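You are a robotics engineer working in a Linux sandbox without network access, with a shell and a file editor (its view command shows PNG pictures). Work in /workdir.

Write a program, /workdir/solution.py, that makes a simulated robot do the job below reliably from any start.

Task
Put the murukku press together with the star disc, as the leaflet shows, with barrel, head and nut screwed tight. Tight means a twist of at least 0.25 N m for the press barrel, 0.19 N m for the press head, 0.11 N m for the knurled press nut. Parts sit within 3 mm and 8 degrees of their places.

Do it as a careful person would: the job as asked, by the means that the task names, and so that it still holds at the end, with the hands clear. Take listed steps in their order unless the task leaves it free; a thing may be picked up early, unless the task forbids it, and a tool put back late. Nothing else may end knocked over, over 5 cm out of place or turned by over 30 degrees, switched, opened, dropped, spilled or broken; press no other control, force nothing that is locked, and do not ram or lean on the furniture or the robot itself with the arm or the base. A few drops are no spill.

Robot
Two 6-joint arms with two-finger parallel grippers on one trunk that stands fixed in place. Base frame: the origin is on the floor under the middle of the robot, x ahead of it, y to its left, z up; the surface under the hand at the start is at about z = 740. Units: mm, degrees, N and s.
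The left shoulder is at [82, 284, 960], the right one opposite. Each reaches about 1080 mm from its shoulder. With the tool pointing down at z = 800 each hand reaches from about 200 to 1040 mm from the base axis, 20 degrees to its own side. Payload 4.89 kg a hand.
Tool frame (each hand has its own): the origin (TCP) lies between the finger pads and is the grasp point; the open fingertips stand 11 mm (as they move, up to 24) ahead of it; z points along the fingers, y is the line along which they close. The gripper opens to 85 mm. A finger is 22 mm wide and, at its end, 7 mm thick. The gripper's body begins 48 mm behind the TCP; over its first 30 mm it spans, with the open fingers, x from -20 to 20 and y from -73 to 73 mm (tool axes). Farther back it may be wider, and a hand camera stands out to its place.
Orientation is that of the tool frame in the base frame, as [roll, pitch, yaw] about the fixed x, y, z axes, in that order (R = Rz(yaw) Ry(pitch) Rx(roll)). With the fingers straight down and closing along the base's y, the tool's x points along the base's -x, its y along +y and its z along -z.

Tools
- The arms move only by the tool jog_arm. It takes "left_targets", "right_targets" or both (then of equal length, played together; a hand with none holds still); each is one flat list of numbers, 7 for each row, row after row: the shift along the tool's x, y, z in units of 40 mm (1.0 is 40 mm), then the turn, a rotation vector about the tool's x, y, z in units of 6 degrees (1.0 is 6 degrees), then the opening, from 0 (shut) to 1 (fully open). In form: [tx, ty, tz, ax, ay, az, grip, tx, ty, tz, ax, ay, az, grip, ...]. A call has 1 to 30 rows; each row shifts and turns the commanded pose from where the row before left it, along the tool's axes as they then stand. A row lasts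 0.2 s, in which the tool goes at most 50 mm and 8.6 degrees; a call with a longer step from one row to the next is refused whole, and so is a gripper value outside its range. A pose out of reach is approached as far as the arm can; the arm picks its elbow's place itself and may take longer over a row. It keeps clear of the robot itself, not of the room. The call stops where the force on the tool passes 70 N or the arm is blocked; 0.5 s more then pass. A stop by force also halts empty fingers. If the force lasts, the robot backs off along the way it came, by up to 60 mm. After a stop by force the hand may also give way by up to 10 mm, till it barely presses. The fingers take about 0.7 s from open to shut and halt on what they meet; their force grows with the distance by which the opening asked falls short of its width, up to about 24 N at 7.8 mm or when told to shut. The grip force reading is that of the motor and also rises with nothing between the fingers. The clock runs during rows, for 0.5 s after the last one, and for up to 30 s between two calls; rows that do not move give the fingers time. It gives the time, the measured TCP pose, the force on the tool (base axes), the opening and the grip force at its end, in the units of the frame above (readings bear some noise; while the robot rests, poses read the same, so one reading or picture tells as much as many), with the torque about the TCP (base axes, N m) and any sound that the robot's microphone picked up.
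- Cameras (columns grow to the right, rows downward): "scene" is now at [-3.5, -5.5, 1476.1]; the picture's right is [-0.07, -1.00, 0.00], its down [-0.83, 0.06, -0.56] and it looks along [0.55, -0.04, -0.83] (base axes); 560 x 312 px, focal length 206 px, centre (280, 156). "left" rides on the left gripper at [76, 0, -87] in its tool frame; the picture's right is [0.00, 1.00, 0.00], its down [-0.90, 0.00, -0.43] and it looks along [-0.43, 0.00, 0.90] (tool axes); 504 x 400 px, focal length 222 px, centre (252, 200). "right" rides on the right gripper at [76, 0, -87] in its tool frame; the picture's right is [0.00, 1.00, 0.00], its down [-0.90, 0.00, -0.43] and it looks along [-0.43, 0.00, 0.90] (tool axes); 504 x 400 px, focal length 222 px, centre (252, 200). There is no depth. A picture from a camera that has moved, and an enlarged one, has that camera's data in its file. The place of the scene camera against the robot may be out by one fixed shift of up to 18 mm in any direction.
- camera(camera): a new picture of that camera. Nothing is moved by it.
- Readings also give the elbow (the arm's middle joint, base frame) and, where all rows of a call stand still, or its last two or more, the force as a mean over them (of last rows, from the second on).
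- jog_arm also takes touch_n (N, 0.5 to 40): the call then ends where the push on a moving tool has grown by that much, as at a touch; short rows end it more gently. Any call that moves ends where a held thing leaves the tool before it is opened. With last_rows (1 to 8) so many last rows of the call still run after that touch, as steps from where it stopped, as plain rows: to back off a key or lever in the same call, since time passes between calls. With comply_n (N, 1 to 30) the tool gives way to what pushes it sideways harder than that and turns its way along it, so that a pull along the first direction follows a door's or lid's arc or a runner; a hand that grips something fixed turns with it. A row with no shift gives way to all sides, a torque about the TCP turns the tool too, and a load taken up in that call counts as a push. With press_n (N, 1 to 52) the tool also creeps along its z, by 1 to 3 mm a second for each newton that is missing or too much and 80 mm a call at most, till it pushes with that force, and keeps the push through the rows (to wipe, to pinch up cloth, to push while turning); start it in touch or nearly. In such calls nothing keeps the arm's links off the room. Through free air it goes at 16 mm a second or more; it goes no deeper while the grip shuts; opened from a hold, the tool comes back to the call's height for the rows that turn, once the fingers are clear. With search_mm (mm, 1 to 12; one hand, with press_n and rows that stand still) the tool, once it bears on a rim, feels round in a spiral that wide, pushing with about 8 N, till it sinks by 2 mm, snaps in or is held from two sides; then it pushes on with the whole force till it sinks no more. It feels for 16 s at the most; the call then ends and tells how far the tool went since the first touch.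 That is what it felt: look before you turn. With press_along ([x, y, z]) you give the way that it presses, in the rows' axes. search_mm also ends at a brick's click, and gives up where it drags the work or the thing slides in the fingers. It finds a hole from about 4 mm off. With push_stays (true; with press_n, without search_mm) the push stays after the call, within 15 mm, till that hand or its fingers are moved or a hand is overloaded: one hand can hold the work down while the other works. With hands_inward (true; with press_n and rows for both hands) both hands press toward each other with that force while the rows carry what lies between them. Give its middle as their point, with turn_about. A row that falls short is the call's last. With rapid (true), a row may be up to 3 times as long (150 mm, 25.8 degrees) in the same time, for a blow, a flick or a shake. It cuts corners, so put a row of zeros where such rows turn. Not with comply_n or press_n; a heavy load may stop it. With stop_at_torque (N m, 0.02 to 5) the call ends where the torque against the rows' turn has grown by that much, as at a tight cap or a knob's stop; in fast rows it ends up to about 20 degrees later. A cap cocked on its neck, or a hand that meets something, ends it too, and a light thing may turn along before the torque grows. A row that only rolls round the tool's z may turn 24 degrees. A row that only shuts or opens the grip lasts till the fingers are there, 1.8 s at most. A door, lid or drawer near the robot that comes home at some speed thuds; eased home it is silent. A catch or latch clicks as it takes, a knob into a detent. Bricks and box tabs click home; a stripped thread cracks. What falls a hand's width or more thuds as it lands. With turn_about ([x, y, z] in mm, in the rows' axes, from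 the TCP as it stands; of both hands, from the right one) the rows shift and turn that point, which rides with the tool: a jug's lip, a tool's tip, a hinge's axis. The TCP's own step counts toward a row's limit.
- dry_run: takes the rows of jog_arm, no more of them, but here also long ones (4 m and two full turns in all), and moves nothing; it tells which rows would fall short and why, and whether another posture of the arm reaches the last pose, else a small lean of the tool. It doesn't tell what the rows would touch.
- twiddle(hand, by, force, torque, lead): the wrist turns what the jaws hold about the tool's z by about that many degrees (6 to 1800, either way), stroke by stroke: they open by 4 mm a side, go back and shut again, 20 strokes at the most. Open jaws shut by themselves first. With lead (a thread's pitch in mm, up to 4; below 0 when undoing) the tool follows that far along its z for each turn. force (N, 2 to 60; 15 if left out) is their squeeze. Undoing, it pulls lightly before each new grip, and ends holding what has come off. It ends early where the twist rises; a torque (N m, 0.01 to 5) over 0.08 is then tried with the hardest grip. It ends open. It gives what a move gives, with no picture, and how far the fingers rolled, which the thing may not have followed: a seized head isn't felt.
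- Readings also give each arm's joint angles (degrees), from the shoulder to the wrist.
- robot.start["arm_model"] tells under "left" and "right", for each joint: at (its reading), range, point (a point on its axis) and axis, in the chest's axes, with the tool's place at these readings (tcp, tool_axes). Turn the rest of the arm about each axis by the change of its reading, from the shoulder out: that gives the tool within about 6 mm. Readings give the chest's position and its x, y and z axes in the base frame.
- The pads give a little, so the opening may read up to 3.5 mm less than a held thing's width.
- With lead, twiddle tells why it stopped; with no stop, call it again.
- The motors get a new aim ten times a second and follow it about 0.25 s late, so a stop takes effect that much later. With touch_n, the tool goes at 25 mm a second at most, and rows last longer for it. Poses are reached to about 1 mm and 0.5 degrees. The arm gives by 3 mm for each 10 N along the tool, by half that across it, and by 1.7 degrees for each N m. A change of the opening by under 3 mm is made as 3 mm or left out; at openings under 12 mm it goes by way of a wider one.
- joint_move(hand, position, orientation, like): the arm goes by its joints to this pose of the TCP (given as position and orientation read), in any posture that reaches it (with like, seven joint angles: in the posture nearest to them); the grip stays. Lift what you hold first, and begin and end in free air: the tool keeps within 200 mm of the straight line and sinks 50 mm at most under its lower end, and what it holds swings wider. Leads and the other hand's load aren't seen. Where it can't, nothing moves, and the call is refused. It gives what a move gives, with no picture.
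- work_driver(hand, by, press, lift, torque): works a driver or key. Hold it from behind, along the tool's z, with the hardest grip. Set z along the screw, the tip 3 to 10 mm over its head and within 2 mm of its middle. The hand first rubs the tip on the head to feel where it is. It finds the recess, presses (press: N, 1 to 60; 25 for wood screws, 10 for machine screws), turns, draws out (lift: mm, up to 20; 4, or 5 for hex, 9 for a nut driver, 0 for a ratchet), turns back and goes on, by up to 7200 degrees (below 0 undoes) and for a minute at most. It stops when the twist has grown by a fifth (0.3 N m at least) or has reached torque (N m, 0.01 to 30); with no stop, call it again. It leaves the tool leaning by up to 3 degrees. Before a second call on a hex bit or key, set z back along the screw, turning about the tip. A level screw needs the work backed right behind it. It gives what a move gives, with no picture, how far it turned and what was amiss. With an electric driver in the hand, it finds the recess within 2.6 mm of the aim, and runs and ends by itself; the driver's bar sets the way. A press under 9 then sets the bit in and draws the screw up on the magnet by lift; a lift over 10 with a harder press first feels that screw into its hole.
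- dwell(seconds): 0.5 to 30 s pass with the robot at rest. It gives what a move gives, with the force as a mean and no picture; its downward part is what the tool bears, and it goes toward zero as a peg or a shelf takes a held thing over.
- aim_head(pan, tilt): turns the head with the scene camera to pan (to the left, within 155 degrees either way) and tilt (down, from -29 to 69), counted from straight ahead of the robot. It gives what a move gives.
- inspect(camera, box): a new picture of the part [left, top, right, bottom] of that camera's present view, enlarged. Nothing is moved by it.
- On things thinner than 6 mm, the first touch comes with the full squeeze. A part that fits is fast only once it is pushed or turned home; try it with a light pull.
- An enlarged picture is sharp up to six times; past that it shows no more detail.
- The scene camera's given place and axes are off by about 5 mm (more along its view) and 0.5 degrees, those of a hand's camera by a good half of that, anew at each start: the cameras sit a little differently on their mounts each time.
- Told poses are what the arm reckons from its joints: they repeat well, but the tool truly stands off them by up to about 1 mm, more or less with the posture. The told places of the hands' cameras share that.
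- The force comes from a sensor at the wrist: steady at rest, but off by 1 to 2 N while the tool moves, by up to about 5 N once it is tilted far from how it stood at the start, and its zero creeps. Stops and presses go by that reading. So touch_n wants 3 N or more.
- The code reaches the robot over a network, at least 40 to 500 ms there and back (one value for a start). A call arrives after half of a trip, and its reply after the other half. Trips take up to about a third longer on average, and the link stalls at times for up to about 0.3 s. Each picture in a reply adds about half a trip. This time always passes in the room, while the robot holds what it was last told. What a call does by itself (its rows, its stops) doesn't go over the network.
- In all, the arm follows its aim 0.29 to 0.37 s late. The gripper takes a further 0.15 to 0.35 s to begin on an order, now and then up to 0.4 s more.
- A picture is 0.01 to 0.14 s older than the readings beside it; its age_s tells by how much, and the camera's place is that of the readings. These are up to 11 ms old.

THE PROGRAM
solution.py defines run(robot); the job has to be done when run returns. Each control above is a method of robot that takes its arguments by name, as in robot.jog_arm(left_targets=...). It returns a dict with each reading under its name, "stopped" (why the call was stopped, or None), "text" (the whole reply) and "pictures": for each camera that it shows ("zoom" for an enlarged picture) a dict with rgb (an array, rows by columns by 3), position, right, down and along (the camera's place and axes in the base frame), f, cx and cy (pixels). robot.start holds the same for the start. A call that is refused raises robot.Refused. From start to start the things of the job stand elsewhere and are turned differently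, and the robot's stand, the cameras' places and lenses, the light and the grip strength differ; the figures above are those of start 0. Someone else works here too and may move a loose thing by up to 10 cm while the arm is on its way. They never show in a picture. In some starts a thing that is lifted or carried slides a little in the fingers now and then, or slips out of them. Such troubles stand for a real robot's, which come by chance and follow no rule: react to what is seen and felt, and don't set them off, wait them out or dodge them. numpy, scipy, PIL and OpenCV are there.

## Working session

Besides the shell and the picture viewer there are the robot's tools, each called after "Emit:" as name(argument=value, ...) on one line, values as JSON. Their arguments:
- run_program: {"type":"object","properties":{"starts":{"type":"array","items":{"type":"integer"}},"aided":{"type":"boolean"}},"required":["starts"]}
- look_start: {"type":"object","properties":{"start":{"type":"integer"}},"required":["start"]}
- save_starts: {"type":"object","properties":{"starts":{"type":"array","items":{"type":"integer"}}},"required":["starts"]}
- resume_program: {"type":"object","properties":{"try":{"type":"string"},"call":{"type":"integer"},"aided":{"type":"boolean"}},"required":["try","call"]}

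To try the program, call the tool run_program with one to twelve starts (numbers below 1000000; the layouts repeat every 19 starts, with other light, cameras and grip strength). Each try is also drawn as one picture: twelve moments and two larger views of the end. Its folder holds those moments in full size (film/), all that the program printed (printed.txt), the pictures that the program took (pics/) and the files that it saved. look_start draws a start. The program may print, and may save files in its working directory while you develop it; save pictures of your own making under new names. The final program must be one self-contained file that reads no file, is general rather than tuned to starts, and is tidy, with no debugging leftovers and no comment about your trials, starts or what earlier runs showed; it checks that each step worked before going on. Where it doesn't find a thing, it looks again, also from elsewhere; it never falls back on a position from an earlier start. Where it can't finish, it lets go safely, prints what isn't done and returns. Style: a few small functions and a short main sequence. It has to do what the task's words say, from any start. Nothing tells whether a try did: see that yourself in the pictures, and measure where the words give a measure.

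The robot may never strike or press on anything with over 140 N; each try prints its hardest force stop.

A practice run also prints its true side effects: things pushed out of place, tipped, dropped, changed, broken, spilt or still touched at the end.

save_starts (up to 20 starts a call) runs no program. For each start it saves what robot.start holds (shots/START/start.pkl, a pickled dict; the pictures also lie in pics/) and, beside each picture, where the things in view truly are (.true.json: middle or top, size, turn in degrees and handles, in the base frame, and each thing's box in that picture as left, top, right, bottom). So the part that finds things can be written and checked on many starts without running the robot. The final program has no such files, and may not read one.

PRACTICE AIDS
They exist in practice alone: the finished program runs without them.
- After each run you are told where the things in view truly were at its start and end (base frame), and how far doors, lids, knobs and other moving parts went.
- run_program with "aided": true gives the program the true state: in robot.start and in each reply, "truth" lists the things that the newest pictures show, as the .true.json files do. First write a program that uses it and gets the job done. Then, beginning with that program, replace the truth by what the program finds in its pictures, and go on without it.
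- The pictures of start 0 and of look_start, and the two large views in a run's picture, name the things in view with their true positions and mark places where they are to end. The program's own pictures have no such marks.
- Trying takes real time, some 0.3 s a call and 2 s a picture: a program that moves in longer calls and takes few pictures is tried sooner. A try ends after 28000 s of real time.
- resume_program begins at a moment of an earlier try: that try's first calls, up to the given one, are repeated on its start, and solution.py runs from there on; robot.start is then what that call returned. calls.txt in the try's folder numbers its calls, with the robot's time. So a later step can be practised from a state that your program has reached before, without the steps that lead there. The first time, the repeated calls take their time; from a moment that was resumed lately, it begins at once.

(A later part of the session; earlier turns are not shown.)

```bash
cd /workdir; cut -c1-170 runs/054_start40/log.txt | grep -v "update\|let go"
```

```text
[   0 #452] STEP 7 trial crank cpu 0
[   0 #452] EXPERIMENT grip [90]
[   0 #452]   pick right grip
[ 735 #460]    search1 look grip 0.64 [ 529.5 -320.8  762.4] est-true [0.5 0.2 0.4] tilt 0.1/0
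[ 735 #464]    choose [ 516.1 -328.6  778.7] az -150 lean -40
[ 745 #466]    MOVED crank grip [529.0, -321.0, 762.0] -> [591.0, -296.0, 762.0] tilt 0
[ 745 #467]    MOVED crank grip [591.0, -296.0, 762.0] -> [612.0, -287.0, 762.0] tilt 0
[ 745 #467]    fit2 pick grip sup 0.38 shift [-0. -0.  0.] turn 0.1 est-true [-82.5 -33.8   0.4] tilt 0.1/0
[ 745 #467]    fit3 pick grip sup 0.04 shift [ 0.1 -0.1  0. ] turn 0.0 est-true [-82.5 -33.9   0.4] tilt 0.1/0
[ 745 #467] TROUBLE the grip has been moved
[ 745 #467] RIGHTING
[ 762 #484]    search4 look grip 0.74 [ 611.4 -287.4  762.9] est-true [-0.6 -0.4  0.9] tilt 0.1/0
[ 762 #484] EXPERIMENT crank [90]
[ 762 #484]   pick right crank
[ 770 #492]    search5 look crank 0.51 [ 711.  -310.8  768.3] est-true [-1.   0.2  1.3] tilt 0.5/0
[ 770 #496]    choose [ 703.9 -315.6  765.6] az -146 lean -40
[ 780 #499]    fit6 pick crank sup 0.65 shift [ 0.3 -0.  -1.1] turn 0.5 est-true [-0.8  0.1  0.2] tilt 0.5/0
[ 780 #499]    fit7 pick crank sup 0.64 shift [-0.3 -0.2  0.1] turn 0.2 est-true [-1.  -0.1  0.3] tilt 0.3/0
[ 786 #501]      jog r pinch 3 [ 704.  -315.8  764.3] F [-0.5 -1.2  0.2] Tz 0.07 op 81.3 q7 -39 STOP row 12 (right hand): the force on the tool changed by as mu 
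[ 788 #502]      grip r [ 704.4 -316.3  767.5] op 70.4 f 35.7 F [-1.6 -1.7  6.6]
[ 790 #507]    choose [789.6 -71.5 759.8] az 90 lean 50
[ 790 #507]   set_down right
[ 803 #510]      jog r set_down 3 [789.7 -71.7 760.5] F [ 0.5 -1.3 -1.5] Tz 0.02 op 70.4 q7 94 STOP row 14 (right hand): the force on the tool changed by as mu 
[ 806 #512] RIGHTING
[ 815 #521]    search8 look crank 0.42 [790.3 -71.3 750.7] est-true [ 0.3 -0.3  0.7] tilt 89.5/90
[ 815 #521]   pick right crank
[ 823 #529]    search9 look crank 0.41 [790.3 -71.1 750.8] est-true [ 0.3 -0.1  0.8] tilt 89.8/90
[ 823 #533]    choose [791.  -66.7 760.9] az -94 lean -40
[ 835 #536]    fit10 pick crank sup 0.59 shift [ 0.3  0.  -0.5] turn 0.3 est-true [ 0.6 -0.1  0.3] tilt 89.5/90
[ 835 #536]    fit11 pick crank sup 0.61 shift [ 0.2 -0.7  0.2] turn 0.4 est-true [ 0.7 -0.8  0.6] tilt 89.1/90
[ 841 #538]      jog r pinch 3 [790.6 -66.7 759.7] F [-0.9  0.2 -1.6] Tz -0.08 op 80.3 q7 -83 STOP row 12 (right hand): the force on the tool changed by as mu 
[ 843 #539]      grip r [791.5 -67.  761.8] op 70.4 f 35.5 F [-0.2 -1.4  1.4]
[ 845 #544]    choose [789.9 -82.8 754.8] az 90 lean 49
[ 845 #544]   set_down right
[ 860 #547]      jog r set_down 3 [789.9 -82.4 758.8] F [ 0.2 -0.3 -1.7] Tz -0.03 op 70.4 q7 92 STOP row 10 (right hand): the force on the tool changed by as mu 
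[ 872 #558]    search12 look crank 0.58 [788.8 -73.1 760.3] est-true [-1.2 -0.1  1.3] tilt 0.4/0
[ 872 #558] EXPERIMENT nut [90]
[ 872 #558]   pick right nut
[ 883 #566]    search13 look nut 0.62 [ 624.9 -341.9  751.7] est-true [-0.1  0.1 -5.3] tilt 163.9/0
[ 883 #566] TROUBLE the right hand has no room
[ 883 #566] RIGHTING
[ 893 #574]    search14 look nut 0.63 [ 624.9 -342.1  751.4] est-true [-0.1 -0.1 -5.6] tilt 163.9/0
[ 893 #574]   pick right nut
[ 903 #582]    search15 look nut 0.60 [ 625.1 -341.9  751.7] est-true [ 0.1  0.1 -5.3] tilt 163.8/0
[ 903 #586]    choose [ 615.2 -347.2  772.3] az -172 lean -32
[ 914 #589]    fit16 pick nut sup 0.36 shift [ 0.1 -0.  -0.4] turn 1.1 est-true [ 0.2  0.1 -5.7] tilt 164.5/0
[ 914 #589]    fit17 pick nut sup 0.18 shift [-0.1  0.1 -0.2] turn 0.1 est-true [ 0.1  0.2 -5.9] tilt 164.6/0
[ 919 #591]      jog r pinch 3 [ 615.3 -347.3  776.1] F [-0.3 -1.   0.4] Tz 0.07 op 31.7 q7 -22 STOP row 7 (right hand): the force on the tool changed by as muc 
[ 920 #592]      grip r [ 615.3 -347.3  776.2] op 22.1 f 35.5 F [-0.7 -1.3  0. ]
[ 922 #597]    choose [655.  -96.6 762.8] az 88 lean 60
[ 922 #597]   set_down right
[ 937 #600]      jog r set_down 3 [655.2 -96.8 761.6] F [-0.1 -0.9 -1.8] Tz -0.07 op 22.1 q7 86 STOP row 16 (right hand): the force on the tool changed by as mu 
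[ 950 #611]    search18 look nut 0.41 [652.5 -75.2 749. ] est-true [ 0.5  1.8 -2. ] tilt 160.4/90
[ 950 #611]   pick right nut
[ 960 #619]    search19 look nut 0.45 [652.4 -75.3 749.2] est-true [ 0.4  1.7 -1.8] tilt 160.3/90
[ 960 #623]    choose [665.6 -80.2 767.4] az 159 lean 42
[ 971 #626]    fit20 pick nut sup 0.31 shift [-0.5  0.4  1. ] turn 0.6 est-true [-0.   2.1 -0.8] tilt 160.3/90
[ 971 #626]    fit21 pick nut sup 0.24 shift [-0.1 -0.   0. ] turn 0.1 est-true [-0.2  2.1 -0.8] tilt 160.3/90
[ 978 #628]      jog r pinch 3 [665.3 -79.8 764.6] F [ 0.9  1.4 -1.1] Tz 0.12 op 31.7 q7 24 STOP row 15 (right hand): the force on the tool changed by as mu 
[ 979 #629]      grip r [665.5 -79.8 765.2] op 17.9 f 35.9 F [1.  1.1 0. ]
[ 981 #634]    choose [642.9 -78.3 768.1] az -151 lean -43
[ 981 #634]   set_down right
[ 994 #637]      jog r set_down 3 [642.6 -78.6 765. ] F [ 0.2 -1.4  1.5] Tz 0.11 op 17.9 q7 -11 STOP row 16 (right hand): the force on the tool changed by as mu 
[ 995 #638]    MOVED knurled press nut [655.0, -72.0, 753.0] -> [658.0, -69.0, 751.0] tilt 90
[1005 #648]    search22 look nut 0.42 [657.  -67.8 750. ] est-true [-1.   1.2 -1. ] tilt 160.4/90
[1005 #648]   pick right nut
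[1018 #656]    search23 look nut 0.44 [657.8 -67.9 747.4] est-true [-0.2  1.1 -3.6] tilt 162.3/90
[1018 #660]    choose [667.2 -67.8 768.9] az -179 lean 27
[1029 #663]    fit24 pick nut sup 0.35 shift [-0.2  0.2  0.2] turn 1.0 est-true [-0.4  1.3 -3.4] tilt 163.0/90
[1029 #663]    fit25 pick nut sup 0.25 shift [-0.3  0.  -0.1] turn 0.1 est-true [-0.8  1.3 -3.5] tilt 163.1/90
[1035 #665]      jog r pinch 3 [666.8 -67.  765.5] F [ 1.   1.3 -0.3] Tz 0.06 op 32.0 q7 14 STOP row 14 (right hand): the force on the tool changed by as mu 
[1036 #666]      grip r [666.8 -66.8 766.4] op 17.9 f 35.9 F [2.  0.9 0.8]
[1038 #671]    choose [641.6 -79.1 765.2] az -151 lean -46
[1038 #671]   set_down right
[1050 #674]      jog r set_down 3 [641.3 -79.2 764.6] F [-1.1 -1.1  1.3] Tz 0.03 op 17.9 q7 -10 STOP row 14 (right hand): the force on the tool changed by as mu 
[1062 #685]    search26 look nut 0.44 [651.9 -71.1 746.6] est-true [ 0.9  0.9 -4.4] tilt 161.3/88
[1062 #685]   pick right nut
[1074 #693]    search27 look nut 0.41 [651.5 -71.  748.8] est-true [ 0.5  1.  -2.2] tilt 161.3/88
[1074 #697]    choose [665.1 -75.6 766.7] az 161 lean 43
[1086 #700]    fit28 pick nut sup 0.28 shift [-0.6  0.4  1.2] turn 0.8 est-true [-0.2  1.4 -1.1] tilt 162.0/88
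[1086 #700]    fit29 pick nut sup 0.22 shift [-0.2  0.1  0. ] turn 0.0 est-true [-0.4  1.5 -1. ] tilt 162.0/88
[1092 #702]      jog r pinch 3 [664.4 -75.  764.5] F [ 1.   0.6 -1.1] Tz 0.05 op 32.0 q7 23 STOP row 14 (right hand): the force on the tool changed by as mu 
[1094 #703] TROUBLE the right hand closed to 25 mm instead of 22 mm
[1094 #703] EXPERIMENT nut [90, 170]
[1097 #705]   pick right nut
[1106 #714]    search30 look nut 0.42 [649.9 -71.  751.7] est-true [-1.1  1.   0.7] tilt 159.4/88
[1106 #714] TROUBLE the right hand has no room
[1106 #714] RIGHTING
[1114 #722]    search31 look nut 0.38 [651.  -70.8 749.3] est-true [ 0.   1.2 -1.7] tilt 161.4/88
[1114 #722]   pick right nut
[1124 #730]    search32 look nut 0.39 [650.5 -71.1 751.2] est-true [-0.5  0.9  0.2] tilt 159.4/88
[1124 #734]    choose [661.5 -79.5 769.6] az 143 lean 41
[1135 #737]    fit33 pick nut sup 0.31 shift [-0.1  0.1  0.6] turn 0.4 est-true [-0.6  1.   0.8] tilt 159.3/88
[1135 #737]    fit34 pick nut sup 0.25 shift [0.1 0.1 0. ] turn 0.1 est-true [-0.5  1.1  0.8] tilt 159.3/88
[1143 #740]      grip r [663.  -80.1 765.9] op 22.4 f 35.9 F [0.5 0.5 0.7]
[1144 #745]    choose [643.8 -77.3 769.4] az -149 lean -43
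[1144 #745]   set_down right
[1157 #748]      jog r set_down 3 [643.7 -77.7 768. ] F [-1.  -1.3  0.4] Tz 0.04 op 22.1 q7 -11 STOP row 15 (right hand): the force on the tool changed by as mu 
[1168 #759]    search35 look nut 0.63 [655.  -70.8 749.4] est-true [ 0.  -0.8  0.4] tilt 0.7/0
[1168 #759] EXPERIMENT crank [90, 170]
[1168 #759]   pick right crank
[1183 #767]    search36 look crank 0.56 [789.  -73.2 759.2] est-true [-1.  -0.2  0.2] tilt 0.9/0
[1183 #771]    choose [789.3 -80.2 757.5] az -88 lean -32
[1194 #774]    fit37 pick crank sup 0.61 shift [ 0.1 -0.  -0.2] turn 0.9 est-true [-0.8 -0.2  0.1] tilt 0.9/0
[1194 #774]    fit38 pick crank sup 0.59 shift [ 0.3 -0.1  0.1] turn 0.3 est-true [-0.6 -0.3  0.1] tilt 1.1/0
[1200 #776]      jog r pinch 3 [789.7 -80.4 756.2] F [-0.8 -0.2 -0.2] Tz -0.07 op 81.3 q7 -85 STOP row 13 (right hand): the force on the tool changed by as mu 
[1202 #777]      grip r [790.  -80.7 759.5] op 70.4 f 35.8 F [ 1.6 -0.9  2. ]
[1204 #782]    choose [789.7 -71.6 758.5] az 90 lean 57
[1204 #782]   set_down right
[1217 #785]      jog r set_down 3 [789.8 -71.1 759.2] F [ 0.2 -0.6 -1. ] Tz -0.03 op 70.4 q7 92 STOP row 12 (right hand): the force on the tool changed by as mu 
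[1221 #787]   pick right crank
[1230 #796]    search39 look crank 0.38 [790.9 -71.  750.4] est-true [ 0.9 -0.   0.4] tilt 89.4/90
[1230 #796] TROUBLE the right hand has no room
[1230 #796] RIGHTING
[1238 #804]    search40 look crank 0.41 [790.7 -70.9 751. ] est-true [0.7 0.1 1. ] tilt 89.9/90
[1238 #804]   pick right crank
[1247 #812]    search41 look crank 0.40 [790.7 -71.  750.7] est-true [0.7 0.  0.7] tilt 89.8/90
[1247 #816]    choose [791.4 -66.6 760.7] az -94 lean -40
[1259 #819]    fit42 pick crank sup 0.59 shift [ 0.3 -0.  -0.1] turn 0.4 est-true [ 1.  -0.   0.5] tilt 89.5/90
[1259 #819]    fit43 pick crank sup 0.62 shift [ 0.2 -0.7  0.3] turn 0.5 est-true [ 1.1 -0.7  0.8] tilt 89.1/90
[1265 #821]      jog r pinch 3 [792.3 -66.5 759.8] F [-0.3 -0.6 -1.3] Tz -0.02 op 80.3 q7 -83 STOP row 12 (right hand): the force on the tool changed by as mu 
[1267 #822]      grip r [792.7 -66.8 762.2] op 70.4 f 36.3 F [1.1 0.3 1.7]
[1269 #827]    choose [789.9 -83.  754.7] az 90 lean 50
[1269 #827]   set_down right
[1283 #830]      jog r set_down 3 [790.2 -83.5 759. ] F [-0.6 -0.7 -1.1] Tz -0.09 op 70.4 q7 92 STOP row 9 (right hand): the force on the tool changed by as muc 
[1285 #831]    MOVED press crank [790.0, -71.0, 763.0] -> [791.0, -74.0, 759.0] tilt 0
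[1296 #841]    search44 look crank 0.57 [789.5 -74.2 760. ] est-true [-1.5 -0.2  1. ] tilt 0.1/0
[1296 #841]   truth he [ 0.  0. 84.] t0
[1296 #841] STEP 99 withdraw ring cpu 133
[1303 #843]   truth he [ 0.  0. 84.] t0
[1303 #843] !!! Not done: fit_part (washer), fit_part (nut), screw (nut), fit_part (grip)
```

```bash
cd /workdir && ls && ls dev && wc -l dev/*.py
```

```text
build.sh
dev
dev_before_topple
last.sh
mont.py
pics
res.sh
runs
shots
solution.py
start0
tab.py
arm.py
bench.py
cal.pkl
d1.py
debug.py
e1.py
e10.py
e11.py
e12.py
e13.py
e14.py
e15.py
e16.py
e2.py
e3.py
e4.py
e5.py
e6.py
e7.py
e8.py
e9.py
fake.py
fit.pkl
geo.py
hands.py
ins.sh
layouts.pkl
ld.py
lib0.py
m0.py
off.py
raw.py
reach.py
search.py
shapes.py
show.py
steps.py
sub.py
tile.py
vision.py
viz.py
x1.py
x2.py
   205 dev/arm.py
   205 dev/bench.py
    35 dev/d1.py
   100 dev/debug.py
    15 dev/e1.py
    13 dev/e10.py
    25 dev/e11.py
    15 dev/e12.py
    13 dev/e13.py
    17 dev/e14.py
    18 dev/e15.py
    13 dev/e16.py
    31 dev/e2.py
    14 dev/e3.py
    26 dev/e4.py
    16 dev/e5.py
    22 dev/e6.py
     9 dev/e7.py
    15 dev/e8.py
    19 dev/e9.py
    79 dev/fake.py
    70 dev/geo.py
   245 dev/hands.py
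    31 dev/ld.py
    76 dev/lib0.py
   122 dev/m0.py
    77 dev/off.py
    11 dev/raw.py
    18 dev/reach.py
    82 dev/search.py
   113 dev/shapes.py
     9 dev/show.py
   213 dev/steps.py
     4 dev/sub.py
     4 dev/tile.py
   171 dev/vision.py
    27 dev/viz.py
    18 dev/x1.py
    20 dev/x2.py
  2216 total
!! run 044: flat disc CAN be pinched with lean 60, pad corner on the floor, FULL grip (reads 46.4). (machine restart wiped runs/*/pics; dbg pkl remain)
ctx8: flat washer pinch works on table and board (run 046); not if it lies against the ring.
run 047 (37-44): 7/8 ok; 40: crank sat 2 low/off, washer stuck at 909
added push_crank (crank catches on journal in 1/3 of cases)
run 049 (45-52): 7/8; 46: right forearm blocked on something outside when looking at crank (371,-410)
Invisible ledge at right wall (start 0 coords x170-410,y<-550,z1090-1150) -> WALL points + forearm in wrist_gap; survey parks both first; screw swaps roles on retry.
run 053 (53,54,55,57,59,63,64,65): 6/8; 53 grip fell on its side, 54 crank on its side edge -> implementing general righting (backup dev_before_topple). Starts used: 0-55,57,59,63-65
```

```bash
cd /workdir && cat dev/geo.py dev/shapes.py dev/vision.py
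```

```text
from collections import namedtuple
from functools import lru_cache
from itertools import product

import cv2
import numpy as np
from scipy.ndimage import percentile_filter
from scipy.spatial.transform import Rotation

X, Y, UP = np.eye(3)
TABLE, BOARD, POST = 740.0, 748.0, 756.5
CAMERA, FRAME, FOCAL = np.array([76, 0, -87]), np.array([504, 400]), 222


class Trouble(Exception):
    """A step did not go as it should."""


# ---------------------------------------------------------------- geometry

def unit(v):
    return v / np.linalg.norm(v, axis=-1, keepdims=True)


def turn(axis, degrees=1.0):
    return Rotation.from_rotvec(np.multiply(axis, np.radians(degrees))).as_matrix()


def rotvec(R):
    return np.degrees(Rotation.from_matrix(R).as_rotvec())


def bearing(v):
    return np.degrees(np.arctan2(v[1], v[0]))


def pose(p=(0, 0, 0), R=np.eye(3)):
    T = np.eye(4)
    T[:3, :3], T[:3, 3] = R, p
    return T


def apply(T, points):
    return points @ T[:3, :3].T + T[:3, 3]


def tilt(T):
    return np.degrees(np.arccos(np.clip(T[2, 2], -1, 1)))


def tool(azimuth, lean=0.0):
    """Tool axes with the camera towards azimuth; a positive lean points the fingers that way."""
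    return turn(UP, azimuth) @ np.diag([1.0, -1.0, -1.0]) @ turn(Y, lean)


def fingertip(width):
    """How far the fingertips stand ahead of the TCP at this opening."""
    return np.sqrt(57.15 ** 2 - (width / 2 - 6) ** 2) - 32.97


def box(x, y, z):
    return np.array([[a, b, c] for a in x for b in y for c in z], float)


def in_work_area(points):
    return np.all((points[..., :2] > [130, -620]) & (points[..., :2] < [960, 500]), axis=-1)


def moved(T, shift):
    return pose(shift) @ T

# ---------------------------------------------------------------- the parts

class Outline:
    """A circle (given its radius) or a polygon round the origin, as evenly spaced points."""

    def __init__(self, shape, spacing):
        if np.isscalar(shape):
            angles = np.linspace(0, 2 * np.pi, 90, endpoint=False)
            shape = shape * np.c_[np.cos(angles), np.sin(angles)]
        corners = np.array([*shape, shape[0]]) @ [1, 1j]
        run = np.r_[0, np.cumsum(np.abs(np.diff(corners)))]
        at = np.linspace(0, run[-1], max(16, int(run[-1] / spacing)), endpoint=False) + 0.4
        self.points = np.interp(at, run, corners)
        self.along = np.interp(at + 0.3, run, corners) - np.interp(at - 0.3, run, corners)
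        self.along /= np.abs(self.along)
        self.size = np.abs(self.points).max()
        order = np.argsort(np.angle(self.points))
        self.polar = np.angle(self.points[order]), np.abs(self.points[order])

    def beyond(self, xy):
        return np.abs(xy) - np.interp(np.angle(xy), *self.polar)


class Piece:
    """An outline drawn up from height low to high, perhaps with a hole through it."""

    def __init__(self, colour, low, high, outer, hole=None, x=0.0, spacing=2.0):
        self.colour, self.low, self.high, self.x, self.spacing = colour, low, high, x, spacing
        self.raised = lambda rise: Piece(colour, low + rise, high + rise, outer, hole, x, spacing)
        self.outer = Outline(outer, spacing)
        self.hole = None if hole is None else Outline(hole, spacing / 1.5)
        rims = [(o, z) for o in (self.outer, self.hole) if o for z in {low, high}]
        self.points = np.vstack([np.c_[o.points.real + x, o.points.imag, 0 * o.points.real + z] for o, z in rims])
        self.along = np.vstack([np.c_[o.along.real, o.along.imag, 0 * o.along.real] for o, _ in rims])
        face = np.outer(np.arange(1, 0.3, -22 / self.outer.size), self.outer.points[::4]).ravel() + x
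        levels = np.linspace(low, high, int(np.ceil((high - low) / 10)) + 1)
        self.cloud = np.array([[p.real, p.imag, z] for p in face for z in levels])

    def sides(self, eye):
        """Points on the side contours, as seen from eye."""
        o = self.outer
        facing = ((eye[0] - self.x + 1j * eye[1] - o.points) / o.along).imag
        i = np.flatnonzero(facing * np.roll(facing, -1) < 0)
        j = (i + 1) % len(facing)
        xy = (o.points[i] * facing[j] - o.points[j] * facing[i]) / (facing[j] - facing[i])
        heights = np.arange(self.low + 1, self.high - 0.9, self.spacing)
        return np.array([[p.real + self.x, p.imag, z] for p in xy for z in heights]).reshape(-1, 3)

    def hides(self, points, eye):
        ray = unit(eye - points)
        bounds = (np.array([[self.low + 0.1], [self.high - 0.1]]) - points[:, 2]) / (ray[:, 2] + 1e-9)
        near, far = np.maximum(bounds.min(0), 0.3), np.minimum(bounds.max(0), 600)
        start, step = points[:, :2] @ [1, 1j] - self.x, ray[:, :2] @ [1, 1j]
        closest = np.clip(-(start / step).real, near, far)
        xy = start + step * np.array([near, closest, far])
        hidden = (far > near) & (self.outer.beyond(xy).min(0) < -0.3)
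        return hidden & (self.hole.beyond(xy).max(0) > 0.3) if self.hole else hidden


class Part:
    """Pieces on a common axis z, with the origin at the middle of the part's foot.

    patch is the least area that shows its colour; slants and falls are the turns in which it may lie at first
    and after a mishap; period is the turn about its axis after which it looks the same (0 if it is round)."""

    def __init__(self, name, pieces, patch, slants=(0 * Y,), falls=(), period=0, shiny=False):
        self.name, self.pieces, self.patch, self.period = name, pieces, patch, period
        self.slants, self.falls, self.upset = slants, falls, False
        self.colour, self.shiny, self.cloud = pieces[0].colour, shiny, np.vstack([piece.cloud for piece in pieces])
        self.points = np.vstack([piece.points for piece in pieces])
        _, same, count = np.unique(self.points, axis=0, return_inverse=True, return_counts=True)
        self.seamless = count[same.ravel()] == 1
        self.middle = (self.points.min(0) + self.points.max(0)) / 2
        self.size = np.linalg.norm(self.points - self.middle, axis=1).max()

    def edges(self, T, eye, others=()):
        """Visible edge points, their directions (both in the part's frame) and colours."""
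        sides = [piece.sides(apply(np.linalg.inv(T), eye)) for piece in self.pieces]
        points = np.vstack([self.points, *sides])
        along = np.vstack([piece.along for piece in self.pieces] + [UP + 0 * side for side in sides])
        counts = [len(piece.points) for piece in self.pieces] + [len(side) for side in sides]
        colours = np.repeat([piece.colour for piece in self.pieces] * 2, counts)
        seen = np.r_[self.seamless, np.ones(len(points) - len(self.points), bool)]
        for part, place in [(self, T), *others]:
            back = np.linalg.inv(place)
            for piece in part.pieces:
                seen &= ~piece.hides(apply(back @ T, points), apply(back, eye))
        return points[seen], along[seen], colours[seen]


BRASS, RED, PALE = range(3)
STAR = [((9.5, 4.6)[k % 2] * turn(UP, 30 * k)[:2, 0]) for k in range(12)]
ARM = [(59.6, 2.5), (58, 5.6), (55.3, 6.8), (12, 10.8), (-6.5, 10.8), (-9.7, 9.5), (-10.8, 6.5)]
ARM = ARM + [(x, -y) for x, y in reversed(ARM)]

SHEET = [(-155, -210), (155, -210), (155, 210), (-155, 210)]

RING = Part("ring", [Piece(BRASS, 0.4, 3.9, 28.3, 18), Piece(BRASS, 3.9, 17.5, 28.3, 24.5)], 700)
DISC = Part("star disc", [Piece(BRASS, 0, 2, 23.5, STAR)], 800, period=60)
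BARREL = Part("barrel", [Piece(PALE, 0, 90, 23.8, 22.7)], 1900, (0 * Y, 90 * Y), shiny=True)
PISTON = Part("piston", [Piece(PALE, 1, 18, 20.4), Piece(PALE, 18, 30, 8)], 600, (0 * Y, 20 * Y),
              (90 * Y, 136 * Y, 180 * Y))
HEAD = Part("head", [Piece(BRASS, 0, 12, 28.3, 24.5), Piece(BRASS, 12, 16, 28.3), Piece(BRASS, 16, 25, 10.3),
                     Piece(PALE, 25, 62, 6.5), Piece(PALE, 62, 66, 11), Piece(PALE, 66, 77.7, 4.9),
                     Piece(PALE, 77.7, 90, 2.9)], 700, (0 * Y, 109 * Y))
CRANK = Part("crank", [Piece(PALE, 0, 12, ARM, 5.25), Piece(PALE, 12, 37.7, 3, x=51.7)], 500,
             falls=(93 * X, -93 * X, -157 * Y), period=360)
WASHER = Part("washer", [Piece(PALE, 1.7, 1.7, 9, 3.6, spacing=1.5)], 70)
NUT = Part("nut", [Piece(BRASS, 0.4, 11, 10.9), Piece(BRASS, 15.7, 15.7, 8.4)], 180, falls=(90 * Y, 125 * Y, 160 * Y))
GRIP = Part("grip", [Piece(RED, 0.4, 28, 8.8, 3.5)], 120, falls=(90 * Y,))
SPARES = [Part("spare disc", [Piece(PALE, 2, 2, 23.5)], 800) for _ in range(2)]
LEAFLET = Part("leaflet", [Piece(PALE, 0, 0, SHEET, spacing=8)], 0, (-59 * Y,))

# ---------------------------------------------------------------- seeing

def table_tint(shots):
    """The colour of the table top, which is the commonest one in these pictures."""
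    rgb = np.vstack([cv2.GaussianBlur(shot["rgb"], (0, 0), 2)[:300:4, ::4].reshape(-1, 3) for shot in shots]) + 2.0
    blue = np.log(rgb[:, 2] / rgb[:, 0])
    counts, levels = np.histogram(blue, np.arange(-0.35, 0.1, 0.01))
    commonest = levels[np.convolve(counts, [1, 2, 3, 2, 1], "same").argmax()] + 0.005
    tint = np.median(rgb[np.abs(blue - commonest) < 0.02], axis=0)
    return np.float32(tint / tint.mean())


class Picture:
    """A picture from a hand's camera, reduced to the parts' colours and to its edges."""

    def __init__(self, shot, hand, error, tint, covers):
        self.shot, self.hand, self.covers = shot, hand, covers
        self.rgb = shot["rgb"] / tint
        r, g, b = np.moveaxis(np.log(cv2.GaussianBlur(self.rgb, (0, 0), 1.7) + 3), 2, 0)
        shrink = np.clip((shot["position"][2] - TABLE) / shot["f"] / 8, 0.02, 0.12)
        ground = percentile_filter(cv2.resize(b - r, None, fx=shrink, fy=shrink, interpolation=cv2.INTER_AREA), 70, 15)
        blue = b - r - cv2.resize(np.clip(ground, -0.1, 0), r.shape[::-1])
        pale = np.minimum((blue - 0.03) / 0.05, (g - np.percentile(g, 80) + 1.1) / 0.3)
        self.colours = np.clip([(g - b - 0.4) / 0.2, (r - g - 0.5) / 0.2, pale], 0, 1)
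        self.mount(error)

    def mount(self, error):
        """Place the camera, given the error of its mount (shift and turn in the tool's axes)."""
        R, shot = self.hand[:3, :3], self.shot
        self.eye = shot["position"] + R @ error[:3]
        self.axes = np.array([shot["right"], shot["down"], shot["along"]]) @ turn(R @ error[3:]).T

    def project(self, points):
        """Pixel positions as complex numbers."""
        q = (points - self.eye) @ self.axes.T
        centre = self.shot["cx"] - 0.5 + 1j * (self.shot["cy"] - 0.5)
        return centre + self.shot["f"] * (q[..., 0] + 1j * q[..., 1]) / np.maximum(q[..., 2], 5)

    def scale(self, point):
        return self.shot["f"] / max((point - self.eye) @ self.axes[2], 5)

    def free(self, covers):
        """A mask of the picture without its border and without the hulls of these sets of points."""
        mask = np.pad(np.ones(np.subtract(self.rgb.shape[:2], 4), np.uint8), 2)
        for uv in map(self.project, covers):
            cv2.fillConvexPoly(mask, cv2.convexHull(np.c_[uv.real, uv.imag].astype(np.int32)), 0)
        return mask

    @lru_cache(10)
    def layers(self, blur):
        """Maps of each colour's edges (their doubled direction), of each colour, of any, and of the free view."""
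        light = np.log(cv2.GaussianBlur(self.rgb, (0, 0), blur) + 15)
        slope = (cv2.Sobel(light, -1, 1, 0) + 1j * cv2.Sobel(light, -1, 0, 1)) * (blur / 8)
        around = np.ones((2 * int(2 * blur) + 1,) * 2, np.uint8)
        free = cv2.erode(self.free(self.covers), around)
        brass, red = (cv2.dilate(colour, around) for colour in self.colours[:2])
        common, power = slope.sum(2) / 3, (slope.real ** 2 + slope.imag ** 2).sum(2)
        square, edges = (slope ** 2).sum(2), []
        for gate, shading in zip((brass, red, 1 - 0.7 * np.maximum(brass, red)), (0.2, 0.5, 1.0)):
            shade = 3 * (1 - shading ** 2) * common ** 2
            strength = np.sqrt(np.abs(power - np.abs(shade))) + 1e-6
            edges.append((square - shade) * (free * (0.15 + 0.85 * gate) / strength / (cv2.dilate(strength, around) + 0.03)))
        return np.array([*edges, *self.colours * free, self.colours.max(0) * free, free], np.complex64)

    def patches(self, part, known):
        """The places on the table behind patches of the part's colour and size that no known thing explains."""
        covers = [apply(T, piece.points) for thing, T in known for piece in thing.pieces]
        free = cv2.erode(self.free(self.covers + covers), np.ones((5, 5), np.uint8))
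        _, _, stats, middles = cv2.connectedComponentsWithStats(free * (self.colours[part.colour] > 0.5))
        rays = np.c_[(middles - [self.shot["cx"], self.shot["cy"]]) / self.shot["f"], np.ones(len(middles))] @ self.axes
        depths = (TABLE + 20 - self.eye[2]) / rays[:, 2]
        areas = stats[:, 4] * (depths / self.shot["f"]) ** 2
        spots = self.eye + rays * depths[:, None]
        return spots[(areas > part.patch) & (areas < 12000) & (depths > 0) & in_work_area(spots)]

    def sample(self, blur, layers, uv):
        maps = self.layers(min(1, 1.5, 2.2, 3.2, key=lambda level: abs(level - blur)))
        u = np.clip(np.rint(uv.real).astype(int), 0, maps.shape[2] - 1)
        v = np.clip(np.rint(uv.imag).astype(int), 0, maps.shape[1] - 1)
        return maps[layers, v, u]

    def shows(self, points):
        """The share of these points that lie in the free view."""
        return self.sample(1, -1, self.project(points)).real.mean()

    def outline(self, part, T, others=()):
        """A part's visible edge points, their pixels, their normals in the picture and their colours."""
        points, along, colours = part.edges(T, self.eye, others)
        uv = self.project(apply(T, points))
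        normals = 1j * (self.project(apply(T, points + 0.1 * along)) - uv) + 1e-9
        return points, uv, normals / np.abs(normals), colours

    def silhouette(self, part, T):
        """Points that the part covers, their colours, and points just around these (in the part's frame)."""
        eye = apply(np.linalg.inv(T), self.eye)
        ray = unit(part.middle - eye)
        ticks = np.linspace(-1.4, 1.4, 29) * part.size
        grid = part.middle + box(ticks, ticks, [0]) @ np.linalg.svd([ray])[2][[1, 2, 0]]
        behind = grid + unit(grid - eye) * part.size
        colours = np.full(len(grid), -1)
        for piece in reversed(part.pieces):
            colours[piece.hides(behind, eye)] = piece.colour
        inside = colours >= 0
        around = cv2.dilate(inside.reshape(29, 29).astype(np.uint8), np.ones((5, 5), np.uint8)).ravel() > inside
        return grid[inside], colours[inside], grid[around]


def nudge(T, change, about):
    """T shifted by change[:3] and turned by change[3:] about one of its own points."""
    centre = apply(T, about)
    return pose(centre + change[:3], turn(change[3:])) @ pose(-centre) @ T


def edge_offsets(picture, part, T, reach, others=()):
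    """Where the picture's edges lie off the part's outline, within about reach mm."""
    scale = picture.scale(apply(T, part.middle))
    blur, spread = np.clip(reach * scale / 2.5, 1, 3), max(reach * scale, 1.2)
    points, uv, normals, colours = picture.outline(part, T, others)
    steps = np.linspace(-2.5, 2.5, 21) * spread
    found = picture.sample(blur, colours[:, None], uv[:, None] + normals[:, None] * steps)
    match = np.maximum((found / normals[:, None] ** 2).real, 0)
    weights = match ** 3 * np.exp(-0.5 * (steps / spread) ** 2)
    total = weights.sum(1) + 1e-6
    free = picture.sample(blur, -1, uv).real > 0
    support = (match * np.exp(-0.5 * (steps / spread) ** 2)).max(1)
    return points[free], normals[free], (weights @ steps / total)[free], support[free], scale


def slopes(function, size):
    return np.array([(function(0.01 * step) - function(-0.01 * step)) / 0.02 for step in np.eye(size)]).T


def fit(part, T, pictures, doubt, others=(), reach=2.5, axes=np.eye(3)):
    """Pull a part's pose onto the pictures' edges; returns it with the share of the outline that is borne out.

    doubt holds how far T may be off: shifts along the axes in mm and turns about them in degrees."""
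    scaled = np.kron(np.eye(2), axes) / doubt
    first, change, prior = T, np.zeros(6), scaled @ scaled.T
    for reach in np.r_[np.geomspace(reach, 0.4, 9), 0.35, 0.35, 0.35]:
        T, A, b, supports = nudge(first, change, part.middle), prior.copy(), -prior @ change, []
        for picture in pictures:
            points, normals, offsets, support, scale = edge_offsets(picture, part, T, reach, others)
            J = slopes(lambda d: (picture.project(apply(nudge(first, change + d, part.middle), points)) / normals).real, 6)
            weighted = J.T * support ** 2 / (4 * (reach * scale) ** 2 + 4)
            A, b = A + weighted @ J, b + 1.5 * weighted @ offsets
            supports.append(support)
        change = change + np.linalg.solve(A, b)
    supports = np.concatenate(supports)
    return nudge(first, change, part.middle), supports.sum() / (len(supports) + 10)


def calibrate(part, T, pictures):
    """The error of a hand camera's mount, from pictures of one resting part taken with the hand turned."""
    state = np.zeros(12)
    prior = np.diag(1 / np.square([4, 4, 4, 0.4, 0.4, 0.4, 5, 5, 0.3, 0.3, 0.3, 0.3]))

    def across(picture, points, normals, state):
        picture.mount(state[:6])
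        return (picture.project(apply(nudge(T, state[6:], part.middle), points)) / normals).real

    for reach in np.r_[np.geomspace(3, 0.4, 14), [0.35] * 6]:
        A, b = prior.copy(), -prior @ state
        for picture in pictures:
            picture.mount(state[:6])
            points, normals, offsets, support, scale = edge_offsets(picture, part, nudge(T, state[6:], part.middle), reach)
            J = slopes(lambda d: across(picture, points, normals, state + d), 12)
            weighted = J.T * support ** 2 / (4 * (reach * scale) ** 2 + 4)
            A, b = A + weighted @ J, b + 1.5 * weighted @ offsets
        state = state + np.linalg.solve(A, b)
    return state[:6], nudge(T, state[6:], part.middle)
```

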